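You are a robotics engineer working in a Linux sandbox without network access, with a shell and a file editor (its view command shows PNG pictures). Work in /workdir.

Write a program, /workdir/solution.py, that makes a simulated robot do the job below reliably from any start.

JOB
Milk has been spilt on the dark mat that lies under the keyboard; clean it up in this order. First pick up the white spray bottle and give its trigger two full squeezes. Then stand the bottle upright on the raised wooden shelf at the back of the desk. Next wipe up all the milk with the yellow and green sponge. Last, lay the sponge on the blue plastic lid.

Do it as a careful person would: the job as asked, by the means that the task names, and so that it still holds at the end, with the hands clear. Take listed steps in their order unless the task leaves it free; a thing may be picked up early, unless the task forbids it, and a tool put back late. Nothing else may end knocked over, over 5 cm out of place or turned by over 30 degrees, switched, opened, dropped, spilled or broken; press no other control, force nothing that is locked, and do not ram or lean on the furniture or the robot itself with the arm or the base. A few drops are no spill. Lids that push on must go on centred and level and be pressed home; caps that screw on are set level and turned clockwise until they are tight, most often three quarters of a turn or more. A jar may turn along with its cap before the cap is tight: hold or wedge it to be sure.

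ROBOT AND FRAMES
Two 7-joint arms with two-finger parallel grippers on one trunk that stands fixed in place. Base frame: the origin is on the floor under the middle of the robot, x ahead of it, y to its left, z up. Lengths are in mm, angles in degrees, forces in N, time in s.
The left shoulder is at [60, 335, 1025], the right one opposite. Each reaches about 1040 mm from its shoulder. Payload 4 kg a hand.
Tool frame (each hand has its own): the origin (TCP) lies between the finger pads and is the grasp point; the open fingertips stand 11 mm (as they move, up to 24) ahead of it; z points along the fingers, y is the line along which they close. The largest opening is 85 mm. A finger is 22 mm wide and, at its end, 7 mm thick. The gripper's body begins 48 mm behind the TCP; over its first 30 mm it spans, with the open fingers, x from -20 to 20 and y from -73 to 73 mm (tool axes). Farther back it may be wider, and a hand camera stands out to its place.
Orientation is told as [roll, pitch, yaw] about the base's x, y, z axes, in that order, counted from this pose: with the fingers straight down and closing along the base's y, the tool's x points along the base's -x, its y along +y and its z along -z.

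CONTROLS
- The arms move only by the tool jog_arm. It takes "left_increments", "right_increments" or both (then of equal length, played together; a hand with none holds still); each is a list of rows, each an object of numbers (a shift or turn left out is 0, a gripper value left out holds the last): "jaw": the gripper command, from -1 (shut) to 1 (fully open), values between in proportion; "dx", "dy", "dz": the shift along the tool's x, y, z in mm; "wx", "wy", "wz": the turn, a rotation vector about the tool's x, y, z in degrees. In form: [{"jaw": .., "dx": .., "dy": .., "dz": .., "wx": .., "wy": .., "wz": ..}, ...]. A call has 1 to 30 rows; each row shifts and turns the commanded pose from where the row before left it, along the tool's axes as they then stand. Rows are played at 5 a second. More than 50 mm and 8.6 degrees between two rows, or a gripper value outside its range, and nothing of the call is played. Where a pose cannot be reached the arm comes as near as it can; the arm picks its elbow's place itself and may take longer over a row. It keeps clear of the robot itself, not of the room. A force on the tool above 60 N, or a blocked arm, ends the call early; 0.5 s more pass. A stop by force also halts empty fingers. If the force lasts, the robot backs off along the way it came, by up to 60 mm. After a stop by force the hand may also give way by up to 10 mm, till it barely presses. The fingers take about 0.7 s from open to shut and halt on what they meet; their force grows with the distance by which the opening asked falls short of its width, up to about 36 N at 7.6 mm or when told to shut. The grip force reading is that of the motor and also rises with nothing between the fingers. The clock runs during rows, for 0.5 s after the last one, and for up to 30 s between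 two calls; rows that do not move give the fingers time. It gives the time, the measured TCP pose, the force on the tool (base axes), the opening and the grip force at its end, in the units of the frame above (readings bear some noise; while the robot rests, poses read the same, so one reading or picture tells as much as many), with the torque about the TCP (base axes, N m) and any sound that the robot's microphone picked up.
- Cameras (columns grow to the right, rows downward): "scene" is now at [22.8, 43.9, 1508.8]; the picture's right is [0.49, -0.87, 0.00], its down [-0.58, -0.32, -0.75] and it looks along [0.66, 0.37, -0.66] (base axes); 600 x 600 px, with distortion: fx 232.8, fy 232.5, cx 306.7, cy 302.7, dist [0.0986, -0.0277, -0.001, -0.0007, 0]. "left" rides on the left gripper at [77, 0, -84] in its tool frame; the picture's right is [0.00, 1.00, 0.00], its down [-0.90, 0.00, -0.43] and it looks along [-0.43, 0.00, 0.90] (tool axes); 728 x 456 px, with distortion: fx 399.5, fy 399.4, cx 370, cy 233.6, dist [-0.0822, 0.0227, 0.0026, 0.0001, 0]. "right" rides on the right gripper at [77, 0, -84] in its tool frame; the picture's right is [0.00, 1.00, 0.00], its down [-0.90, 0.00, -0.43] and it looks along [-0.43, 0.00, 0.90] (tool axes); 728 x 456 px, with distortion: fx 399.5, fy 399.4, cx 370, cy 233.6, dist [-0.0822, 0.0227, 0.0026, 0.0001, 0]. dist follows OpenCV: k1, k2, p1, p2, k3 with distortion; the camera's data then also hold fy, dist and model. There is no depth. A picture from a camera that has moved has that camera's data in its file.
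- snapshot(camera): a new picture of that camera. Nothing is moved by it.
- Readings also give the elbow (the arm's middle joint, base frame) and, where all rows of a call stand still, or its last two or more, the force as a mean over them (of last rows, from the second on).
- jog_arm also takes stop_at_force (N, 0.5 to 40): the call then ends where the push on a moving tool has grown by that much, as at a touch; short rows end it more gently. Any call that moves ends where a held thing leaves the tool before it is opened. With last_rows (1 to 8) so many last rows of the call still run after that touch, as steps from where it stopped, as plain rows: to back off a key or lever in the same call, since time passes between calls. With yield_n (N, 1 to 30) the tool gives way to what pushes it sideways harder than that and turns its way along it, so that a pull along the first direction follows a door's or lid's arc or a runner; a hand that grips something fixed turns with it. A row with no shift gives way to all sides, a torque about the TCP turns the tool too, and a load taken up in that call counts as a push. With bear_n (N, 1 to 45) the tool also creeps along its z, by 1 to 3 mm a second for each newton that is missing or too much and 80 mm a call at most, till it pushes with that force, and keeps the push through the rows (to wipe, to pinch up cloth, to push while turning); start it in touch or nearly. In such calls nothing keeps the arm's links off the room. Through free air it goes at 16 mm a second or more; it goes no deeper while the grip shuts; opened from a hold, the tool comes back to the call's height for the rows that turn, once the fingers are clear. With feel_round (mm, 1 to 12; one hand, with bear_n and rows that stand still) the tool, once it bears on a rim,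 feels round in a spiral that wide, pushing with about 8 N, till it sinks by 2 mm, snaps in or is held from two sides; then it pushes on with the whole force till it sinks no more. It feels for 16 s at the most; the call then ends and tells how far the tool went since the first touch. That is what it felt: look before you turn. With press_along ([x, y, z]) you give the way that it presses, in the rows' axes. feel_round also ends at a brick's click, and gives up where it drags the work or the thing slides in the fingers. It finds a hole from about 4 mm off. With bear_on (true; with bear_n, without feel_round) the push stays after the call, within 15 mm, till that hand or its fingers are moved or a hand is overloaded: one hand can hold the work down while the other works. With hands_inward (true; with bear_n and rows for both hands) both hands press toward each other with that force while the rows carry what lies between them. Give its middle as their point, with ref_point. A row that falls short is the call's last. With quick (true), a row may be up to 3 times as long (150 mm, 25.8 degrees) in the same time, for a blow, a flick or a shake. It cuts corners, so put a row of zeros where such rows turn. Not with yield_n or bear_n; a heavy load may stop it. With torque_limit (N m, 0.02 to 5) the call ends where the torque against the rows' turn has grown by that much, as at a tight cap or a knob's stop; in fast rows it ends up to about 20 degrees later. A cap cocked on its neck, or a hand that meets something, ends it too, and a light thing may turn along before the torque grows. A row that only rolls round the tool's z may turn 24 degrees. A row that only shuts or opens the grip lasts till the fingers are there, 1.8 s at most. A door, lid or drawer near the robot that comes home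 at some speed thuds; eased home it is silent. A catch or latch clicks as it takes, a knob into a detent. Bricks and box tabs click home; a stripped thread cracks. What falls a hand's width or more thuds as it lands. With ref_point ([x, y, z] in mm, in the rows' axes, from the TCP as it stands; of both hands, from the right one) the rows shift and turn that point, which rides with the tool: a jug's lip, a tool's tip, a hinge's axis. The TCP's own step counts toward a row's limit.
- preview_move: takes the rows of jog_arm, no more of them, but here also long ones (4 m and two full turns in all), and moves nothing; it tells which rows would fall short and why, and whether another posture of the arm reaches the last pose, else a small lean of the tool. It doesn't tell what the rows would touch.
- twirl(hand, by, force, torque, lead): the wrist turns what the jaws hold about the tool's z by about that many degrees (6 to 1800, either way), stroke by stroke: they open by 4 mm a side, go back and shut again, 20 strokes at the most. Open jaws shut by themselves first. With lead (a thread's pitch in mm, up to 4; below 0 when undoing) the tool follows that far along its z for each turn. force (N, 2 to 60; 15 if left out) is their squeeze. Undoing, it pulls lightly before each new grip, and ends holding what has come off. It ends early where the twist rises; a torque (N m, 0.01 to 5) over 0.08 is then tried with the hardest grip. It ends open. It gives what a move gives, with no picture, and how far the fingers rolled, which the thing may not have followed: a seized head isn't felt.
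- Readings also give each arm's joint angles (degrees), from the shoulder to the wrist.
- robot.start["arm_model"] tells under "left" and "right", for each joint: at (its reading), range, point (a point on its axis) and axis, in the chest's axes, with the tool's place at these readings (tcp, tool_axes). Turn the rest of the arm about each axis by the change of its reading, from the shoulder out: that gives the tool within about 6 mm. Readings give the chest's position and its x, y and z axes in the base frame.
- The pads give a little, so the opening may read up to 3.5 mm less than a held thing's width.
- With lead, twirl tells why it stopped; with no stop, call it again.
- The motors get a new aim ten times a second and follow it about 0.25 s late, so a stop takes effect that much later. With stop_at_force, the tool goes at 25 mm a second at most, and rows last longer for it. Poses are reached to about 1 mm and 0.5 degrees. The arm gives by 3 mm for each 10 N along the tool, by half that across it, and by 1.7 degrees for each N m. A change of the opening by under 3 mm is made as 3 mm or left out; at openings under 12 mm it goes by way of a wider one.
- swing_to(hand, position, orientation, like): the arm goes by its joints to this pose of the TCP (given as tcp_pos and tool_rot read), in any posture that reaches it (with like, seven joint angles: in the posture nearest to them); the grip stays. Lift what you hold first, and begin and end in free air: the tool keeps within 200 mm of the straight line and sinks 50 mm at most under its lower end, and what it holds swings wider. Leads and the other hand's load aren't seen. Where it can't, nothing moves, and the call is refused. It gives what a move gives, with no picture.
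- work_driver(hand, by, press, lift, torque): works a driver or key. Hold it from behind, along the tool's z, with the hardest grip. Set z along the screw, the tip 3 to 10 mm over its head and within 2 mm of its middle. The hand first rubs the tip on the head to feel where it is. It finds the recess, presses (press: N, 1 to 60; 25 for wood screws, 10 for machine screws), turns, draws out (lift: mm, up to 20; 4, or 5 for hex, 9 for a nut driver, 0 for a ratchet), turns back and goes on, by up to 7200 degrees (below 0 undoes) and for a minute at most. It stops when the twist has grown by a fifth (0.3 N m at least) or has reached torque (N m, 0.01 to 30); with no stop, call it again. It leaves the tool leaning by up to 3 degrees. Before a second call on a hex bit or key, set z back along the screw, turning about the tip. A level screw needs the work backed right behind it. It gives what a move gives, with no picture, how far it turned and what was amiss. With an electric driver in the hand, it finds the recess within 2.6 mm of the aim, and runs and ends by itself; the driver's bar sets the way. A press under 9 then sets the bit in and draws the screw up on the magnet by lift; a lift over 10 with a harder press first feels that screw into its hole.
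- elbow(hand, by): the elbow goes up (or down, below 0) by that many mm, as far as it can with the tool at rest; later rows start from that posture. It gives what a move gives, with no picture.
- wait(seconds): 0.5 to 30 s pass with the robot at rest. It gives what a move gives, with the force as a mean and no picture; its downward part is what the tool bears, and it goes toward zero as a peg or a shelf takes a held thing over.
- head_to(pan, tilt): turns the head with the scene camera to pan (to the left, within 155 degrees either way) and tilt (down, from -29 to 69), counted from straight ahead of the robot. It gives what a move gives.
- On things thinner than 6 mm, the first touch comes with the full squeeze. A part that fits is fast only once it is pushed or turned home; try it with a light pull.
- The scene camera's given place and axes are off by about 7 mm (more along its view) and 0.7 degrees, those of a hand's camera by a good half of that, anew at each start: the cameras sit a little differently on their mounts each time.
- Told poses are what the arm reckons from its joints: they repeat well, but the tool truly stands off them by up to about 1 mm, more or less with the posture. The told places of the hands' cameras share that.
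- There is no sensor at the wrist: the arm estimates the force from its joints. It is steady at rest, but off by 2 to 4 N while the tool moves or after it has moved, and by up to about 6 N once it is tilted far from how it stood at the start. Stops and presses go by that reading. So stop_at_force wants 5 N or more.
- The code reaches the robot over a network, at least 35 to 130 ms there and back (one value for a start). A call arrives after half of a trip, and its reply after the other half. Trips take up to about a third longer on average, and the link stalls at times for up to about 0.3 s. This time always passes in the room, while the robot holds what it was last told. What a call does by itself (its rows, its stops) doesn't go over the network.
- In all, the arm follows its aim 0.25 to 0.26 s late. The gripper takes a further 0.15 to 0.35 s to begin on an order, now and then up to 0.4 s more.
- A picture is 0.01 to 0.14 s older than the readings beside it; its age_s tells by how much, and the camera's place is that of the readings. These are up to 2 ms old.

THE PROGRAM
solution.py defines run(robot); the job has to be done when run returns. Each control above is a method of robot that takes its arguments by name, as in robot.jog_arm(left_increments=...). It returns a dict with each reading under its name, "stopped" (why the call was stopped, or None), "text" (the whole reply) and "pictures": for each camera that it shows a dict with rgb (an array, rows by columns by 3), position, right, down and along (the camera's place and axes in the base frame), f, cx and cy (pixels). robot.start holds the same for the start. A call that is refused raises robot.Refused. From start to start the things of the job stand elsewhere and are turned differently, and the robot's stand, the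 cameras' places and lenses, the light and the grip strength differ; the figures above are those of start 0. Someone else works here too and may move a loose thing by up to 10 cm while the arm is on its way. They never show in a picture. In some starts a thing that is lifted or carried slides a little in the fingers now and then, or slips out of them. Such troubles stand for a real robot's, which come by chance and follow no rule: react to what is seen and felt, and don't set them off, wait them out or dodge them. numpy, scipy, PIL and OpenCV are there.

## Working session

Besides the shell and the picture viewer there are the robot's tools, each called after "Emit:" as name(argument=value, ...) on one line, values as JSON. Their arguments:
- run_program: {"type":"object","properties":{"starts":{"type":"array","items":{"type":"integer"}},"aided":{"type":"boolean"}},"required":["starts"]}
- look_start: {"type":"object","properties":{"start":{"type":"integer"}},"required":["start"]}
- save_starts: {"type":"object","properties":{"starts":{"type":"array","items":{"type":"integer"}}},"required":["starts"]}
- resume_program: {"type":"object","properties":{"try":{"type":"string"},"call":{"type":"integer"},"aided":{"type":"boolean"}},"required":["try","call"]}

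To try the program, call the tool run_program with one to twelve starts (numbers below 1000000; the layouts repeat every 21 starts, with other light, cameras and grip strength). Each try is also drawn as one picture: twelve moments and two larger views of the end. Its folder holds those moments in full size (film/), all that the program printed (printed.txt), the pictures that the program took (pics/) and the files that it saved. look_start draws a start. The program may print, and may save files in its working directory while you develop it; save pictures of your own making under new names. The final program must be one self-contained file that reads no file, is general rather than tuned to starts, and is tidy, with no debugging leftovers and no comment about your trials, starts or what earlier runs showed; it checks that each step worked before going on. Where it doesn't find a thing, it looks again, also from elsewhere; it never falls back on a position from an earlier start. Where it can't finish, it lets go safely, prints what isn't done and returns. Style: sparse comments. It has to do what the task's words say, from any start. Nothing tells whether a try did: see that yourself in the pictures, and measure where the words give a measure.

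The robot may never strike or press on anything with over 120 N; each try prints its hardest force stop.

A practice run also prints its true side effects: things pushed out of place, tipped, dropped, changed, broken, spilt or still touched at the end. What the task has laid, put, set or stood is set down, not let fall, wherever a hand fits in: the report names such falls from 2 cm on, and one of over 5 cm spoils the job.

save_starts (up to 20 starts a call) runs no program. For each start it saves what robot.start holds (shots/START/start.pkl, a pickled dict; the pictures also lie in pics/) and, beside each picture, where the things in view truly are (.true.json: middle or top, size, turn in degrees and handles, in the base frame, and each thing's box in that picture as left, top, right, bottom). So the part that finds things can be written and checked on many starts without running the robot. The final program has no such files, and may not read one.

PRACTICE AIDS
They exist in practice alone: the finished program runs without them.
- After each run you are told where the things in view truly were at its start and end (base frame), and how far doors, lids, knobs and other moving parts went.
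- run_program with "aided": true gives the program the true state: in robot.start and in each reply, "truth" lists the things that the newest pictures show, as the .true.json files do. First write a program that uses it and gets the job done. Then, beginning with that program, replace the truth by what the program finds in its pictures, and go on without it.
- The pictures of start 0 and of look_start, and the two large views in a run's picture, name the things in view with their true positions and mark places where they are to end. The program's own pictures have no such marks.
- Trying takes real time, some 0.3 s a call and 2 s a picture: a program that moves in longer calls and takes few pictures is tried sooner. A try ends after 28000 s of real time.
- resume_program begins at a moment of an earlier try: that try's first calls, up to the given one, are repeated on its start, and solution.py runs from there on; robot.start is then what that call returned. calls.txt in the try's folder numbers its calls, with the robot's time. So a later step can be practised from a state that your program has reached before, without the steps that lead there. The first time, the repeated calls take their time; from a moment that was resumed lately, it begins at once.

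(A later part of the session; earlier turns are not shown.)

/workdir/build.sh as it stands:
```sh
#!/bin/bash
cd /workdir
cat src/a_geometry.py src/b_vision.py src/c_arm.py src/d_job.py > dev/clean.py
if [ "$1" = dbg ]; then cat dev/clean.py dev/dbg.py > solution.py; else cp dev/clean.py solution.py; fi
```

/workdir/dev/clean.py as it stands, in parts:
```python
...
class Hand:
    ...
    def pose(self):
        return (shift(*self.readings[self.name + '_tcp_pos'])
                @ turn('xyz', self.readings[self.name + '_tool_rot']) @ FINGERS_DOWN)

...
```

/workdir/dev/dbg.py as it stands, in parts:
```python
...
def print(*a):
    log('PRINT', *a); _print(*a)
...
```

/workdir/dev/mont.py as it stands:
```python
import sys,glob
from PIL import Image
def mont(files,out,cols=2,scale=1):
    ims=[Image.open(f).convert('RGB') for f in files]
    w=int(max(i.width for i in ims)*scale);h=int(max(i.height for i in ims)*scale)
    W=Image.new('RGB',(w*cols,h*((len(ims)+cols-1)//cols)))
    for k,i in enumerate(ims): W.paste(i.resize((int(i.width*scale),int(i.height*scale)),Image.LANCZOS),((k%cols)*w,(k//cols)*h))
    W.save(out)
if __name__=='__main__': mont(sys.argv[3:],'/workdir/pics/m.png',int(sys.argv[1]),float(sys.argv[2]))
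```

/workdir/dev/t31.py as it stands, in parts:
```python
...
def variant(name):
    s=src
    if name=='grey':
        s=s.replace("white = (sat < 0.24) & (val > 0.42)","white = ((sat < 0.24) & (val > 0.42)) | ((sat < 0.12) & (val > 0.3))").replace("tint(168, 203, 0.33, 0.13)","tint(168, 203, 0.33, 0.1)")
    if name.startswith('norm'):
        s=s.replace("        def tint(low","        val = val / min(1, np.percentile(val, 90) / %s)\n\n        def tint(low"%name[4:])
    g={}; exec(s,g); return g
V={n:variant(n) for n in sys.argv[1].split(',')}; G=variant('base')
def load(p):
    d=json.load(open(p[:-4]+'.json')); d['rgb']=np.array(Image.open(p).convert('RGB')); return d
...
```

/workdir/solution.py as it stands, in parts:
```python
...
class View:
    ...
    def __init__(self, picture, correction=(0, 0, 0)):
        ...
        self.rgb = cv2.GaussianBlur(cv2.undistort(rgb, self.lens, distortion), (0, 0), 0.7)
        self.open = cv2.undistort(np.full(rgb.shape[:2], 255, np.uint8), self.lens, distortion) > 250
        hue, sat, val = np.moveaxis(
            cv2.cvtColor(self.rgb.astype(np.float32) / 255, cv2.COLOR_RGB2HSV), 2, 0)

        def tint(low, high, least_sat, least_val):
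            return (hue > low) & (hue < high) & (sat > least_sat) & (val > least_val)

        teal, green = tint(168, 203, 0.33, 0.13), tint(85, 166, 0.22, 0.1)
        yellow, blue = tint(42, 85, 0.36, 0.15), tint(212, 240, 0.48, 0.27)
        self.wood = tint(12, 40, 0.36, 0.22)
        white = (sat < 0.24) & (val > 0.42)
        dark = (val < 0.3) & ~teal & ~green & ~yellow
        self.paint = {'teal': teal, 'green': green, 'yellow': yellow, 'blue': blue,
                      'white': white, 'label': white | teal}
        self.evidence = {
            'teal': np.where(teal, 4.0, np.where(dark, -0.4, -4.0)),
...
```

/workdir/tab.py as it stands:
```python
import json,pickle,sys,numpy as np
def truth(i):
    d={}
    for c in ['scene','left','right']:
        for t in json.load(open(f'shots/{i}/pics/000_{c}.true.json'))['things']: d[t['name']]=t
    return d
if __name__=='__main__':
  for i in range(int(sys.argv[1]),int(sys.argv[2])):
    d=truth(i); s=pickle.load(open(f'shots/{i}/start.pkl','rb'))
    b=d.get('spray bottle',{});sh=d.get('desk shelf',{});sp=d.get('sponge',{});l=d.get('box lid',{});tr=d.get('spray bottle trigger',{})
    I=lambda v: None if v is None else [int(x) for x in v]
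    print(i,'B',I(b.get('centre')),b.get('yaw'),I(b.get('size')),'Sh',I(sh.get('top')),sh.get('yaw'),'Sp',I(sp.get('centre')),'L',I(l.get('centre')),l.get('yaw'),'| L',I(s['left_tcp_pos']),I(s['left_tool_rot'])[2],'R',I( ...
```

```bash
cd /workdir; cat > dev/t32.py <<'E'
import os; os.environ['OMP_NUM_THREADS']='1'
import sys; sys.argv=[sys.argv[0]]+sys.argv[1:]; sys.path.insert(0,'/workdir')
exec(open('/workdir/dev/t31.py').read().split('def one(r)')[0])
from tab import truth
def one(r):
    n=int(r.split('start')[1]); T=truth(n%21); t=T['spray bottle']; S=G
    tp=S['shift'](t['centre'][0],t['centre'][1],705)@S['turn']('z',t['yaw'])@S['shift'](3)
    D=S['shift'](*T['box lid']['centre'][:2])@S['turn']('z',T['box lid']['yaw'])
    def sup(pose,h):
        x,y,_=S['apply'](np.linalg.inv(D),pose[:3,3])
        if abs(x)<200 and abs(y)<145: return h==725
        if 280<x<550 and -460<y<250 and pose[2,3]>865: return h==915
        return h==705 and -290<x<400 and -800<y<180
    ps=sorted(glob.glob(r+'/pics/*.png')); J=[json.load(open(p[:-4]+'.json')) for p in ps]
    out={}
    shelf=[i for i,j in enumerate(J) if i>9 and -0.68<j['along'][2]<-0.4 and j['position'][2]>1130 and 'scene' not in ps[i] and S['apply'](np.linalg.inv(D),j['position'])[0]>100][:1]
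    for name,W in V.items():
        o=out[name]={}
        vs=[W['View'](load(p)) for p in ps[:6]]
        p=W['search'](vs[:3],W['BOTTLE'],sup); o['start']=None if p is None else S['gap'](p,tp)
        for k,key in ((3,'survey'),(4,'look1'),(5,'look2')):
            q=W['search']([vs[k]],W['BOTTLE'],sup,p); o[key]=None if q is None else S['gap'](q,tp); p=p if q is None else q
        for i in shelf:
            v=W['View'](load(ps[i])); p=W['search']([v],W['BOTTLE'],sup); o['shelf']=p
            if p is not None: o['ghost']=[W['shows'](v,W['BOTTLE'],D@S['shift'](x,y)@np.linalg.inv(D)@p,True) for x in(-25,0,25) for y in(-160,-120,120,160)]
        o['absent']=[(q is not None and q[2,3]<800) for q in [W['search']([W['View'](load(ps[k]))],W['BOTTLE'],sup) for k in(-7,-4,-2)]]
    return r,out
if __name__=='__main__':
    rs=sorted(sum([glob.glob(f'/workdir/runs/{t}*') for t in sys.argv[2:]],[]))
    with Pool(2) as p: res=p.map(one,rs,1)
    for n in V:
        for key in('start','survey','look1','look2'):
            E=np.array([o[n][key] for r,o in res if o[n][key] is not None])
            print(n,key,'found',len(E),'of',len(res),'p50/p90/max',np.percentile(E,[50,90,100],axis=0).round(1).tolist())
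        sh=[o[n] for r,o in res if 'shelf' in o[n]]
        print(n,'shelf found',sum(s['shelf'] is not None and s['shelf'][2,3]>900 for s in sh),'of',len(sh),'ghosts',np.mean(sum([s.get('ghost',[]) for s in sh],[])).round(3),'absent false',sum(sum(o[n]['absent']) for r,o in res))
E
time python3 dev/t32.py base,grey 022 023 031 032 033
```

```text
base start found 47 of 60 p50/p90/max [[5.4, 2.3], [11.0, 8.9], [25.1, 174.0]]
base survey found 59 of 60 p50/p90/max [[5.6, 0.5], [11.5, 1.9], [27.4, 6.5]]
base look1 found 58 of 60 p50/p90/max [[4.1, 0.5], [7.8, 1.9], [12.7, 3.7]]
base look2 found 60 of 60 p50/p90/max [[4.1, 0.5], [6.8, 1.0], [12.7, 4.5]]
base shelf found 53 of 60 ghosts 0.0 absent false 0
grey start found 47 of 60 p50/p90/max [[5.3, 1.8], [11.8, 66.6], [25.1, 174.0]]
grey survey found 59 of 60 p50/p90/max [[5.0, 0.8], [11.5, 2.3], [28.1, 3.1]]
grey look1 found 59 of 60 p50/p90/max [[4.0, 0.5], [7.7, 1.6], [15.1, 5.6]]
grey look2 found 60 of 60 p50/p90/max [[3.8, 0.4], [6.9, 1.0], [12.8, 3.5]]
grey shelf found 53 of 60 ghosts 0.002 absent false 0
real	2m26.515s
user	4m40.131s
sys	0m2.639s
```

```bash
cd /workdir; python3 - <<'E'
from dev.ed import *
sub('dev/t31.py',"""    if name.startswith('norm'):""","""    if name=='show':
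        s=s.replace("'white': white, 'label': white | teal}","'white': white | ((sat < 0.12) & (val > 0.3)), 'label': white | teal | ((sat < 0.12) & (val > 0.3))}")
    if name.startswith('norm'):""")
E
python3 dev/t31.py show 031 032 033; python3 dev/t32.py show 022 023 031 032 033
```

```text
show n,none,off,moved-none,moved-wrong [96  0  9 13 15] err p50,p90 [[4.6, 1.5], [13.6, 7.6]] [('4003', 0, 4, 8), ('4004', 0, 1, 2), ('4005', 0, 1, 2), ('4011', 0, 1, 2), ('4014', 0, 1, 0), ('5010', 0, 0, 1), ('5011', 0, 1, 0)]
show start found 47 of 60 p50/p90/max [[5.4, 2.3], [11.0, 8.9], [25.1, 174.0]]
show survey found 59 of 60 p50/p90/max [[5.6, 0.5], [11.5, 1.9], [27.4, 6.5]]
show look1 found 58 of 60 p50/p90/max [[4.1, 0.5], [7.8, 1.9], [12.7, 3.7]]
show look2 found 60 of 60 p50/p90/max [[4.1, 0.5], [6.8, 1.0], [12.7, 4.5]]
show shelf found 53 of 60 ghosts 0.002 absent false 0
```

```bash
cd /workdir; python3 - <<'E'
from dev.ed import *
sub('dev/t31.py',"""    if name.startswith('norm'):""","""    if name=='grey2':
        s=s.replace("white = (sat < 0.24) & (val > 0.42)","white = ((sat < 0.24) & (val > 0.42)) | ((sat < 0.12) & (val > 0.3))")
    if name.startswith('norm'):""")
E
python3 dev/t31.py grey2 031 032 033; python3 dev/t32.py grey2 022 023 031 032 033
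```

```text
grey2 n,none,off,moved-none,moved-wrong [96  0  9 12 14] err p50,p90 [[5.3, 1.2], [13.0, 6.8]] [('4003', 0, 4, 8), ('4004', 0, 1, 2), ('4005', 0, 1, 2), ('4011', 0, 1, 2), ('4014', 0, 1, 0), ('5011', 0, 1, 0)]
grey2 start found 47 of 60 p50/p90/max [[5.5, 1.9], [11.5, 66.6], [25.1, 174.0]]
grey2 survey found 59 of 60 p50/p90/max [[5.6, 1.0], [11.5, 2.5], [27.4, 3.5]]
grey2 look1 found 58 of 60 p50/p90/max [[4.2, 0.6], [7.6, 1.9], [15.0, 5.6]]
grey2 look2 found 60 of 60 p50/p90/max [[3.8, 0.5], [7.1, 1.1], [13.2, 4.5]]
grey2 shelf found 53 of 60 ghosts 0.002 absent false 0
```

```bash
cd /workdir; cat > dev/t33.py <<'E'
import os; os.environ['OMP_NUM_THREADS']='1'
import sys
exec(open('/workdir/dev/t31.py').read().split('def one(r)')[0])
def one(r):
    S=G; ps=sorted(glob.glob(r+'/pics/*.png')); J=[json.load(open(p[:-4]+'.json')) for p in ps]; out=[]
    idx=[i for i,j in enumerate(J) if i>3 and 0.25<j['along'][2]<0.45]
    for i,back in zip(idx[:2],(130,60)):
        j=J[i]; C=np.column_stack([j['right'],j['down'],j['along']]); L=np.array([[0,1,0],[-.9026,0,-.4305],[-.4305,0,.9026]]).T
        T=np.eye(4); U,_,Vt=np.linalg.svd(C@L.T); T[:3,:3]=U@Vt; T[:3,3]=np.array(j['position'])-T[:3,:3]@(77,0,-84)
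        exps=[T@S['shift'](z=back)@np.linalg.inv(S['pinch_pose'](s)) for s in(90,-90)]
        v=S['View'](load(ps[i])); e=max(exps,key=lambda e:S['match']([v],S['BOTTLE'],e,['teal']))
        a=S['hanging_pose'](v,e); W=V['grey']; b=W['hanging_pose'](W['View'](load(ps[i])),e)
        at=lambda p:S['apply'](p,(-15,0,205))
        out.append((r[-4:],back,a is None,b is None,None if a is None or b is None else (np.linalg.norm(at(a)-at(b)),S['gap'](a,b)[1])))
    return out
if __name__=='__main__':
    rs=sorted(sum([glob.glob(f'/workdir/runs/{t}*') for t in sys.argv[2:]],[]))
    with Pool(2) as p: res=sum(p.map(one,rs,1),[])
    print(len(res),[x for x in res if x[2] or x[3]]); print(np.percentile([x[4] for x in res if x[4]],[50,90,100],axis=0).round(2))
E
python3 dev/t33.py grey 022 023 031 032 033
```

```text
120 [('4007', 130, True, True, None), ('4007', 60, True, True, None)]
[[0.   0.  ]
 [0.41 0.5 ]
 [0.88 1.  ]]
```

```bash
cd /workdir; python3 - <<'E'
from dev.ed import *
sub(B,"white = (sat < 0.24) & (val > 0.42)","white = ((sat < 0.24) & (val > 0.42)) | ((sat < 0.12) & (val > 0.3))")
sub(B,"tint(168, 203, 0.33, 0.13)","tint(168, 203, 0.33, 0.1)")
E
./build.sh; md5sum solution.py; cp solution.py dev/final4.py; awk 'length>108' solution.py; python3 -m pyflakes solution.py 2>&1 | head
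```

```text
34d391e064c3374a30b3daf1c8fbbdb6  solution.py
python3.13: No module named pyflakes
```

Emit:
run_program(starts=[6012,6013,6014,6015,6016,6017,6018,6019,6020,6021,6022,6023])

```text
start 6012: the program ran to its end; ended at 260 s after 135 calls; force stops 0; side effects: none; picture: runs/034_start6012/film.png
truly, at the start (base frame, mm): spray bottle middle [409.0, -844.0, 840.0], turned -163.0 degrees; spray bottle trigger middle [444.0, -833.0, 930.0], turned to -0.0 degrees (shut 0.0, open 20.0); desk shelf top [686.0, -884.0, 915.0], turned -135.0 degrees; sponge middle [187.0, -536.0, 721.0]; box lid middle [481.0, -509.0, 717.0], turned -45.0 degrees
truly, at the end (base frame, mm): spray bottle middle [700.0, -872.0, 1050.0], turned 83.0 degrees; spray bottle trigger middle [695.0, -908.0, 1140.0], turned to -0.0 degrees (shut 0.0, open 20.0); desk shelf top [686.0, -884.0, 915.0], turned -135.0 degrees; sponge middle [406.0, -537.0, 742.0]; box lid middle [481.0, -509.0, 717.0], turned -45.0 degrees
truly, parts that move: spray bottle trigger turns from 0 (shut) to 20 (open) degrees: -0 at the start, -0 to 20 on the way, -0 at the end; loudspeaker volume knob turns from 0 (shut) to 270 (open) degrees: 0 at the start, 0 to 0 on the way, 0 at the end; control key slides from 0 (shut) to 4 (open) mm: -0 at the start, -0 to -0 on the way, -0 at the end; shift key slides from 0 (shut) to 4 (open) mm: -0 at the start, -0 to -0 on the way, -0 at the end; caps lock key slides from 0 (shut) to 4 (open) mm: -0 at the start, -0 to -0 on the way, -0 at the end; tab key slides from 0 (shut) to 4 (open) mm: -0 at the start, -0 to -0 on the way, -0 at the end; function key slides from 0 (shut) to 4 (open) mm: -0 at the start, -0 to -0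 on the way, -0 at the end; alt key slides from 0 (shut) to 4 (open) mm: -0 at the start, -0 to -0 on the way, -0 at the end

start 6013: the program ran to its end; ended at 274 s after 139 calls; force stops 0; side effects: none; picture: runs/034_start6013/film.png
truly, at the start (base frame, mm): spray bottle middle [684.0, 253.0, 840.0], turned 43.0 degrees; spray bottle trigger middle [657.0, 228.0, 930.0], turned to -0.0 degrees (shut 0.0, open 20.0); desk shelf top [884.0, 686.0, 915.0], turned -45.0 degrees; sponge middle [579.0, 155.0, 721.0]; box lid middle [509.0, 481.0, 717.0], turned 45.0 degrees
truly, at the end (base frame, mm): spray bottle middle [850.0, 667.0, 1050.0], turned 124.0 degrees; spray bottle trigger middle [870.0, 636.0, 1140.0], turned to -0.0 degrees (shut 0.0, open 20.0); sponge middle [553.0, 421.0, 742.0]; box lid middle [509.0, 481.0, 717.0], turned 45.0 degrees
truly, parts that move: spray bottle trigger turns from 0 (shut) to 20 (open) degrees: -0 at the start, -0 to 20 on the way, -0 at the end; control key slides from 0 (shut) to 4 (open) mm: -0 at the start, -0 to -0 on the way, -0 at the end; loudspeaker volume knob turns from 0 (shut) to 270 (open) degrees: 0 at the start, 0 to 0 on the way, 0 at the end; shift key slides from 0 (shut) to 4 (open) mm: -0 at the start, -0 to -0 on the way, -0 at the end; function key slides from 0 (shut) to 4 (open) mm: -0 at the start, -0 to -0 on the way, -0 at the end; caps lock key slides from 0 (shut) to 4 (open) mm: -0 at the start, -0 to -0 on the way, -0 at the end; alt key slides from 0 (shut) to 4 (open) mm: -0 at the start, -0 to -0 on the way, -0 at the end; letter z key slides from 0 (shut) to 4 (open) mm: -0 at the start, -0 to -0 on the way, -0 at the end

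start 6014: the program ran to its end; ended at 273 s after 137 calls; force stops 0; side effects: none; picture: runs/034_start6014/film.png
truly, at the start (base frame, mm): spray bottle middle [694.0, 268.0, 840.0], turned -48.0 degrees; spray bottle trigger middle [669.0, 295.0, 930.0], turned to -0.0 degrees (shut 0.0, open 20.0); sponge middle [627.0, 80.0, 721.0]; box lid middle [509.0, 410.0, 717.0], turned 45.0 degrees
truly, at the end (base frame, mm): spray bottle middle [867.0, 623.0, 1050.0], turned 143.0 degrees; spray bottle trigger middle [897.0, 601.0, 1140.0], turned to -0.0 degrees (shut 0.0, open 20.0); desk shelf top [884.0, 616.0, 915.0], turned -45.0 degrees; sponge middle [533.0, 388.0, 741.0]; box lid middle [509.0, 410.0, 717.0], turned 45.0 degrees
truly, parts that move: spray bottle trigger turns from 0 (shut) to 20 (open) degrees: -0 at the start, -0 to 20 on the way, -0 at the end; loudspeaker volume knob turns from 0 (shut) to 270 (open) degrees: 0 at the start, 0 to 0 on the way, 0 at the end; control key slides from 0 (shut) to 4 (open) mm: -0 at the start, -0 to -0 on the way, -0 at the end; shift key slides from 0 (shut) to 4 (open) mm: -0 at the start, -0 to -0 on the way, -0 at the end; function key slides from 0 (shut) to 4 (open) mm: -0 at the start, -0 to -0 on the way, -0 at the end; caps lock key slides from 0 (shut) to 4 (open) mm: -0 at the start, -0 to -0 on the way, -0 at the end; alt key slides from 0 (shut) to 4 (open) mm: -0 at the start, -0 to -0 on the way, -0 at the end; tab key slides from 0 (shut) to 4 (open) mm: -0 at the start, -0 to -0 on the way, -0 at the end

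start 6015: the program ran to its end; ended at 304 s after 164 calls; force stops 0; side effects: none; picture: runs/034_start6015/film.png
truly, at the start (base frame, mm): spray bottle middle [710.0, 272.0, 840.0], turned -9.0 degrees; spray bottle trigger middle [674.0, 278.0, 930.0], turned to -0.0 degrees (shut 0.0, open 20.0); desk shelf top [884.0, 616.0, 915.0], turned -45.0 degrees; sponge middle [560.0, 163.0, 721.0]; box lid middle [509.0, 410.0, 717.0], turned 45.0 degrees
truly, at the end (base frame, mm): spray bottle middle [879.0, 624.0, 1050.0], turned 165.0 degrees; spray bottle trigger middle [914.0, 614.0, 1140.0], turned to -0.0 degrees (shut 0.0, open 20.0); desk shelf top [884.0, 616.0, 915.0], turned -45.0 degrees; sponge middle [536.0, 386.0, 741.0]; box lid middle [509.0, 410.0, 717.0], turned 45.0 degrees
truly, parts that move: spray bottle trigger turns from 0 (shut) to 20 (open) degrees: -0 at the start, -0 to 20 on the way, -0 at the end; loudspeaker volume knob turns from 0 (shut) to 270 (open) degrees: 0 at the start, 0 to 0 on the way, 0 at the end; control key slides from 0 (shut) to 4 (open) mm: -0 at the start, -0 to -0 on the way, -0 at the end; shift key slides from 0 (shut) to 4 (open) mm: -0 at the start, -0 to -0 on the way, -0 at the end; function key slides from 0 (shut) to 4 (open) mm: -0 at the start, -0 to -0 on the way, -0 at the end; caps lock key slides from 0 (shut) to 4 (open) mm: -0 at the start, -0 to -0 on the way, -0 at the end; alt key slides from 0 (shut) to 4 (open) mm: -0 at the start, -0 to -0 on the way, -0 at the end; tab key slides from 0 (shut) to 4 (open) mm: -0 at the start, -0 to -0 on the way, -0 at the end
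Trouble while squeezing the trigger twice: the bottle has slid in the fingers.

start 6016: the program ran to its end; ended at 267 s after 135 calls; force stops 0; side effects: none; picture: runs/034_start6016/film.png
truly, at the start (base frame, mm): spray bottle middle [769.0, 514.0, 840.0], turned -166.0 degrees; spray bottle trigger middle [804.0, 523.0, 930.0], turned to -0.0 degrees (shut 0.0, open 20.0); desk shelf top [813.0, 828.0, 915.0], turned -45.0 degrees; sponge middle [706.0, 372.0, 721.0]; box lid middle [438.0, 622.0, 717.0], turned 45.0 degrees
truly, at the end (base frame, mm): spray bottle middle [787.0, 815.0, 1050.0], turned -148.0 degrees; sponge middle [490.0, 573.0, 741.0]; box lid middle [438.0, 622.0, 717.0], turned 45.0 degrees
truly, parts that move: spray bottle trigger turns from 0 (shut) to 20 (open) degrees: -0 at the start, -0 to 20 on the way, -0 at the end; loudspeaker volume knob turns from 0 (shut) to 270 (open) degrees: 0 at the start, 0 to 0 on the way, 0 at the end; control key slides from 0 (shut) to 4 (open) mm: -0 at the start, -0 to -0 on the way, -0 at the end; shift key slides from 0 (shut) to 4 (open) mm: -0 at the start, -0 to -0 on the way, -0 at the end; function key slides from 0 (shut) to 4 (open) mm: -0 at the start, -0 to -0 on the way, -0 at the end; caps lock key slides from 0 (shut) to 4 (open) mm: -0 at the start, -0 to -0 on the way, -0 at the end; tab key slides from 0 (shut) to 4 (open) mm: -0 at the start, -0 to -0 on the way, -0 at the end; letter z key slides from 0 (shut) to 4 (open) mm: -0 at the start, -0 to -0 on the way, -0 at the end

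start 6017: the program ran to its end; ended at 259 s after 132 calls; force stops 0; side effects: none; picture: runs/034_start6017/film.png
truly, at the start (base frame, mm): spray bottle middle [658.0, 346.0, 840.0], turned 90.0 degrees; spray bottle trigger middle [658.0, 309.0, 930.0], turned to -0.0 degrees (shut 0.0, open 20.0); desk shelf top [849.0, 721.0, 915.0], turned -45.0 degrees; sponge middle [537.0, 232.0, 721.0]; box lid middle [474.0, 516.0, 717.0], turned 45.0 degrees
truly, at the end (base frame, mm): spray bottle middle [826.0, 707.0, 1050.0], turned -155.0 degrees; sponge middle [525.0, 466.0, 741.0]; box lid middle [474.0, 516.0, 717.0], turned 45.0 degrees
truly, parts that move: spray bottle trigger turns from 0 (shut) to 20 (open) degrees: -0 at the start, -0 to 20 on the way, -0 at the end; loudspeaker volume knob turns from 0 (shut) to 270 (open) degrees: 0 at the start, 0 to 0 on the way, 0 at the end; control key slides from 0 (shut) to 4 (open) mm: -0 at the start, -0 to -0 on the way, -0 at the end; shift key slides from 0 (shut) to 4 (open) mm: -0 at the start, -0 to -0 on the way, -0 at the end; function key slides from 0 (shut) to 4 (open) mm: -0 at the start, -0 to -0 on the way, -0 at the end; caps lock key slides from 0 (shut) to 4 (open) mm: -0 at the start, -0 to -0 on the way, -0 at the end; alt key slides from 0 (shut) to 4 (open) mm: -0 at the start, -0 to -0 on the way, -0 at the end; letter z key slides from 0 (shut) to 4 (open) mm: -0 at the start, -0 to -0 on the way, -0 at the end

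start 6018: the program ran to its end; ended at 302 s after 148 calls; force stops 0; side effects: none; picture: runs/034_start6018/film.png
truly, at the start (base frame, mm): spray bottle middle [516.0, 177.0, 840.0], turned -19.0 degrees; spray bottle trigger middle [481.0, 189.0, 930.0], turned to -0.0 degrees (shut 0.0, open 20.0); desk shelf top [849.0, 651.0, 915.0], turned -45.0 degrees; sponge middle [634.0, 296.0, 721.0]; box lid middle [474.0, 445.0, 717.0], turned 45.0 degrees
truly, at the end (base frame, mm): spray bottle middle [848.0, 663.0, 1050.0], turned -173.0 degrees; spray bottle trigger middle [885.0, 667.0, 1140.0], turned to -0.0 degrees (shut 0.0, open 20.0); desk shelf top [849.0, 651.0, 915.0], turned -45.0 degrees; sponge middle [516.0, 433.0, 741.0]; box lid middle [474.0, 445.0, 717.0], turned 45.0 degrees
truly, parts that move: spray bottle trigger turns from 0 (shut) to 20 (open) degrees: -0 at the start, -0 to 20 on the way, -0 at the end; space key slides from 0 (shut) to 4 (open) mm: -0 at the start, -0 to -0 on the way, -0 at the end; second alt key slides from 0 (shut) to 4 (open) mm: -0 at the start, -0 to -0 on the way, -0 at the end; menu key slides from 0 (shut) to 4 (open) mm: -0 at the start, -0 to -0 on the way, -0 at the end; letter m key slides from 0 (shut) to 4 (open) mm: -0 at the start, -0 to -0 on the way, -0 at the end; letter n key slides from 0 (shut) to 4 (open) mm: -0 at the start, -0 to -0 on the way, -0 at the end; comma key slides from 0 (shut) to 4 (open) mm: -0 at the start, -0 to -0 on the way, -0 at the end; alt key slides from 0 (shut) to 4 (open) mm: -0 at the start, -0 to -0 on the way, -0 at the end

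start 6019: the program ran to its end; ended at 338 s after 182 calls; force stops 0; side effects: none; picture: runs/034_start6019/film.png
truly, at the start (base frame, mm): spray bottle middle [797.0, 341.0, 840.0], turned 72.0 degrees; spray bottle trigger middle [786.0, 306.0, 930.0], turned to -0.0 degrees (shut 0.0, open 20.0); sponge middle [611.0, 307.0, 721.0]; box lid middle [474.0, 446.0, 717.0], turned 45.0 degrees
truly, at the end (base frame, mm): spray bottle middle [839.0, 663.0, 1050.0], turned -171.0 degrees; spray bottle trigger middle [875.0, 668.0, 1140.0], turned to -0.0 degrees (shut 0.0, open 20.0); desk shelf top [848.0, 651.0, 915.0], turned -45.0 degrees; sponge middle [499.0, 418.0, 741.0]; box lid middle [474.0, 446.0, 717.0], turned 45.0 degrees
truly, parts that move: spray bottle trigger turns from 0 (shut) to 20 (open) degrees: -0 at the start, -0 to 20 on the way, -0 at the end; loudspeaker volume knob turns from 0 (shut) to 270 (open) degrees: 0 at the start, 0 to 0 on the way, 0 at the end; control key slides from 0 (shut) to 4 (open) mm: -0 at the start, -0 to -0 on the way, -0 at the end; caps lock key slides from 0 (shut) to 4 (open) mm: -0 at the start, -0 to -0 on the way, -0 at the end; shift key slides from 0 (shut) to 4 (open) mm: -0 at the start, -0 to -0 on the way, -0 at the end; tab key slides from 0 (shut) to 4 (open) mm: -0 at the start, -0 to -0 on the way, -0 at the end; tick key slides from 0 (shut) to 4 (open) mm: -0 at the start, -0 to -0 on the way, -0 at the end; escape key slides from 0 (shut) to 4 (open) mm: -0 at the start, -0 to -0 on the way, -0 at the end

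start 6020: the program ran to its end; ended at 280 s after 144 calls; force stops 0; side effects: none; picture: runs/034_start6020/film.png
truly, at the start (base frame, mm): spray bottle middle [732.0, 312.0, 840.0], turned 75.0 degrees; spray bottle trigger middle [722.0, 276.0, 930.0], turned to -0.0 degrees (shut 0.0, open 20.0); desk shelf top [884.0, 616.0, 915.0], turned -45.0 degrees; sponge middle [599.0, 110.0, 721.0]; box lid middle [509.0, 410.0, 717.0], turned 45.0 degrees
truly, at the end (base frame, mm): spray bottle middle [875.0, 620.0, 1050.0], turned 102.0 degrees; spray bottle trigger middle [882.0, 584.0, 1140.0], turned to -0.0 degrees (shut 0.0, open 20.0); desk shelf top [884.0, 616.0, 915.0], turned -45.0 degrees; sponge middle [512.0, 364.0, 741.0]; box lid middle [509.0, 410.0, 717.0], turned 45.0 degrees
truly, parts that move: spray bottle trigger turns from 0 (shut) to 20 (open) degrees: -0 at the start, -0 to 20 on the way, -0 at the end; loudspeaker volume knob turns from 0 (shut) to 270 (open) degrees: 0 at the start, 0 to 0 on the way, 0 at the end; space key slides from 0 (shut) to 4 (open) mm: -0 at the start, -0 to -0 on the way, -0 at the end; second alt key slides from 0 (shut) to 4 (open) mm: -0 at the start, -0 to -0 on the way, -0 at the end; menu key slides from 0 (shut) to 4 (open) mm: -0 at the start, -0 to -0 on the way, -0 at the end; second shift key slides from 0 (shut) to 4 (open) mm: -0 at the start, -0 to -0 on the way, -0 at the end; second control key slides from 0 (shut) to 4 (open) mm: -0 at the start, -0 to -0 on the way, -0 at the end; enter key slides from 0 (shut) to 4 (open) mm: -0 at the start, -0 to -0 on the way, -0 at the end

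start 6021: the program ran to its end; ended at 276 s after 148 calls; force stops 0; side effects: none; picture: runs/034_start6021/film.png
truly, at the start (base frame, mm): spray bottle middle [610.0, 171.0, 840.0], turned 53.0 degrees; spray bottle trigger middle [588.0, 142.0, 930.0], turned to -0.0 degrees (shut 0.0, open 20.0); desk shelf top [884.0, 615.0, 915.0], turned -45.0 degrees; sponge middle [729.0, 238.0, 721.0]; box lid middle [509.0, 410.0, 717.0], turned 45.0 degrees
truly, at the end (base frame, mm): spray bottle middle [855.0, 610.0, 1050.0], turned -175.0 degrees; spray bottle trigger middle [891.0, 613.0, 1140.0], turned to -0.0 degrees (shut 0.0, open 20.0); sponge middle [507.0, 363.0, 741.0]; box lid middle [509.0, 410.0, 717.0], turned 45.0 degrees
truly, parts that move: spray bottle trigger turns from 0 (shut) to 20 (open) degrees: -0 at the start, -0 to 20 on the way, -0 at the end; space key slides from 0 (shut) to 4 (open) mm: -0 at the start, -0 to -0 on the way, -0 at the end; alt key slides from 0 (shut) to 4 (open) mm: -0 at the start, -0 to -0 on the way, -0 at the end; second alt key slides from 0 (shut) to 4 (open) mm: -0 at the start, -0 to -0 on the way, -0 at the end; function key slides from 0 (shut) to 4 (open) mm: -0 at the start, -0 to -0 on the way, -0 at the end; letter b key slides from 0 (shut) to 4 (open) mm: -0 at the start, -0 to -0 on the way, -0 at the end; letter n key slides from 0 (shut) to 4 (open) mm: -0 at the start, -0 to -0 on the way, -0 at the end; letter v key slides from 0 (shut) to 4 (open) mm: -0 at the start, -0 to -0 on the way, -0 at the end

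start 6022: the program ran to its end; ended at 327 s after 172 calls; force stops 0; side effects: none; picture: runs/034_start6022/film.png
truly, at the start (base frame, mm): spray bottle middle [667.0, 280.0, 840.0], turned -28.0 degrees; spray bottle trigger middle [635.0, 298.0, 930.0], turned to -0.0 degrees (shut 0.0, open 20.0); desk shelf top [849.0, 721.0, 915.0], turned -45.0 degrees; sponge middle [513.0, 210.0, 721.0]; box lid middle [474.0, 516.0, 717.0], turned 45.0 degrees
truly, at the end (base frame, mm): spray bottle middle [811.0, 705.0, 1050.0], turned 151.0 degrees; spray bottle trigger middle [843.0, 687.0, 1140.0], turned to -0.0 degrees (shut 0.0, open 20.0); sponge middle [521.0, 467.0, 741.0]; box lid middle [474.0, 516.0, 717.0], turned 45.0 degrees
truly, parts that move: spray bottle trigger turns from 0 (shut) to 20 (open) degrees: -0 at the start, -0 to 20 on the way, -0 at the end; loudspeaker volume knob turns from 0 (shut) to 270 (open) degrees: 0 at the start, 0 to 0 on the way, 0 at the end; control key slides from 0 (shut) to 4 (open) mm: -0 at the start, -0 to -0 on the way, -0 at the end; shift key slides from 0 (shut) to 4 (open) mm: -0 at the start, -0 to -0 on the way, -0 at the end; function key slides from 0 (shut) to 4 (open) mm: -0 at the start, -0 to -0 on the way, -0 at the end; caps lock key slides from 0 (shut) to 4 (open) mm: -0 at the start, -0 to -0 on the way, -0 at the end; tab key slides from 0 (shut) to 4 (open) mm: -0 at the start, -0 to -0 on the way, -0 at the end; alt key slides from 0 (shut) to 4 (open) mm: -0 at the start, -0 to -0 on the way, -0 at the end
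Trouble while squeezing the trigger twice: the left arm did not get there: stopped in row 5 (left hand): the held thing left the tool; the commanded pose is now the measured one.
Trouble while squeezing the trigger twice: the left arm did not get there: stopped in row 26 (left hand): the held thing left the tool; the commanded pose is now the measured one.

start 6023: the program ran to its end; ended at 273 s after 141 calls; force stops 0; side effects: none; picture: runs/034_start6023/film.png
truly, at the start (base frame, mm): spray bottle middle [767.0, 392.0, 840.0], turned 62.0 degrees; spray bottle trigger middle [750.0, 359.0, 930.0], turned to -0.0 degrees (shut 0.0, open 20.0); desk shelf top [849.0, 651.0, 915.0], turned -45.0 degrees; sponge middle [552.0, 148.0, 721.0]; box lid middle [474.0, 445.0, 717.0], turned 45.0 degrees
truly, at the end (base frame, mm): spray bottle middle [839.0, 658.0, 1050.0], turned 123.0 degrees; spray bottle trigger middle [859.0, 627.0, 1140.0], turned to -0.0 degrees (shut 0.0, open 20.0); desk shelf top [849.0, 651.0, 915.0], turned -45.0 degrees; sponge middle [523.0, 398.0, 741.0]; box lid middle [474.0, 445.0, 717.0], turned 45.0 degrees
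truly, parts that move: spray bottle trigger turns from 0 (shut) to 20 (open) degrees: -0 at the start, -0 to 20 on the way, -0 at the end; loudspeaker volume knob turns from 0 (shut) to 270 (open) degrees: 0 at the start, 0 to 0 on the way, 0 at the end; control key slides from 0 (shut) to 4 (open) mm: -0 at the start, -0 to -0 on the way, -0 at the end; shift key slides from 0 (shut) to 4 (open) mm: -0 at the start, -0 to -0 on the way, -0 at the end; function key slides from 0 (shut) to 4 (open) mm: -0 at the start, -0 to -0 on the way, -0 at the end; alt key slides from 0 (shut) to 4 (open) mm: -0 at the start, -0 to -0 on the way, -0 at the end; caps lock key slides from 0 (shut) to 4 (open) mm: -0 at the start, -0 to -0 on the way, -0 at the end; letter z key slides from 0 (shut) to 4 (open) mm: -0 at the start, -0 to -0 on the way, -0 at the end
```

```bash
cd /workdir; python3 dev/diffall.py 034; cp pics/m.png pics/d.png; python3 dev/verify.py 034; cp pics/m.png pics/v.png; python3 dev/mont.py 6 0.357 $(ls runs/034_start6022/pics/*.png | sed -n '4,15p'); python3 - <<'E'
from PIL import Image
ims=[Image.open(f'pics/{n}.png') for n in 'dvm']
W=Image.new('RGB',(1560,sum(i.height for i in ims))); y=0
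for i in ims: W.paste(i,(0,y)); y+=i.height
W.save('pics/m.png')
E
```

```text
12
12
```

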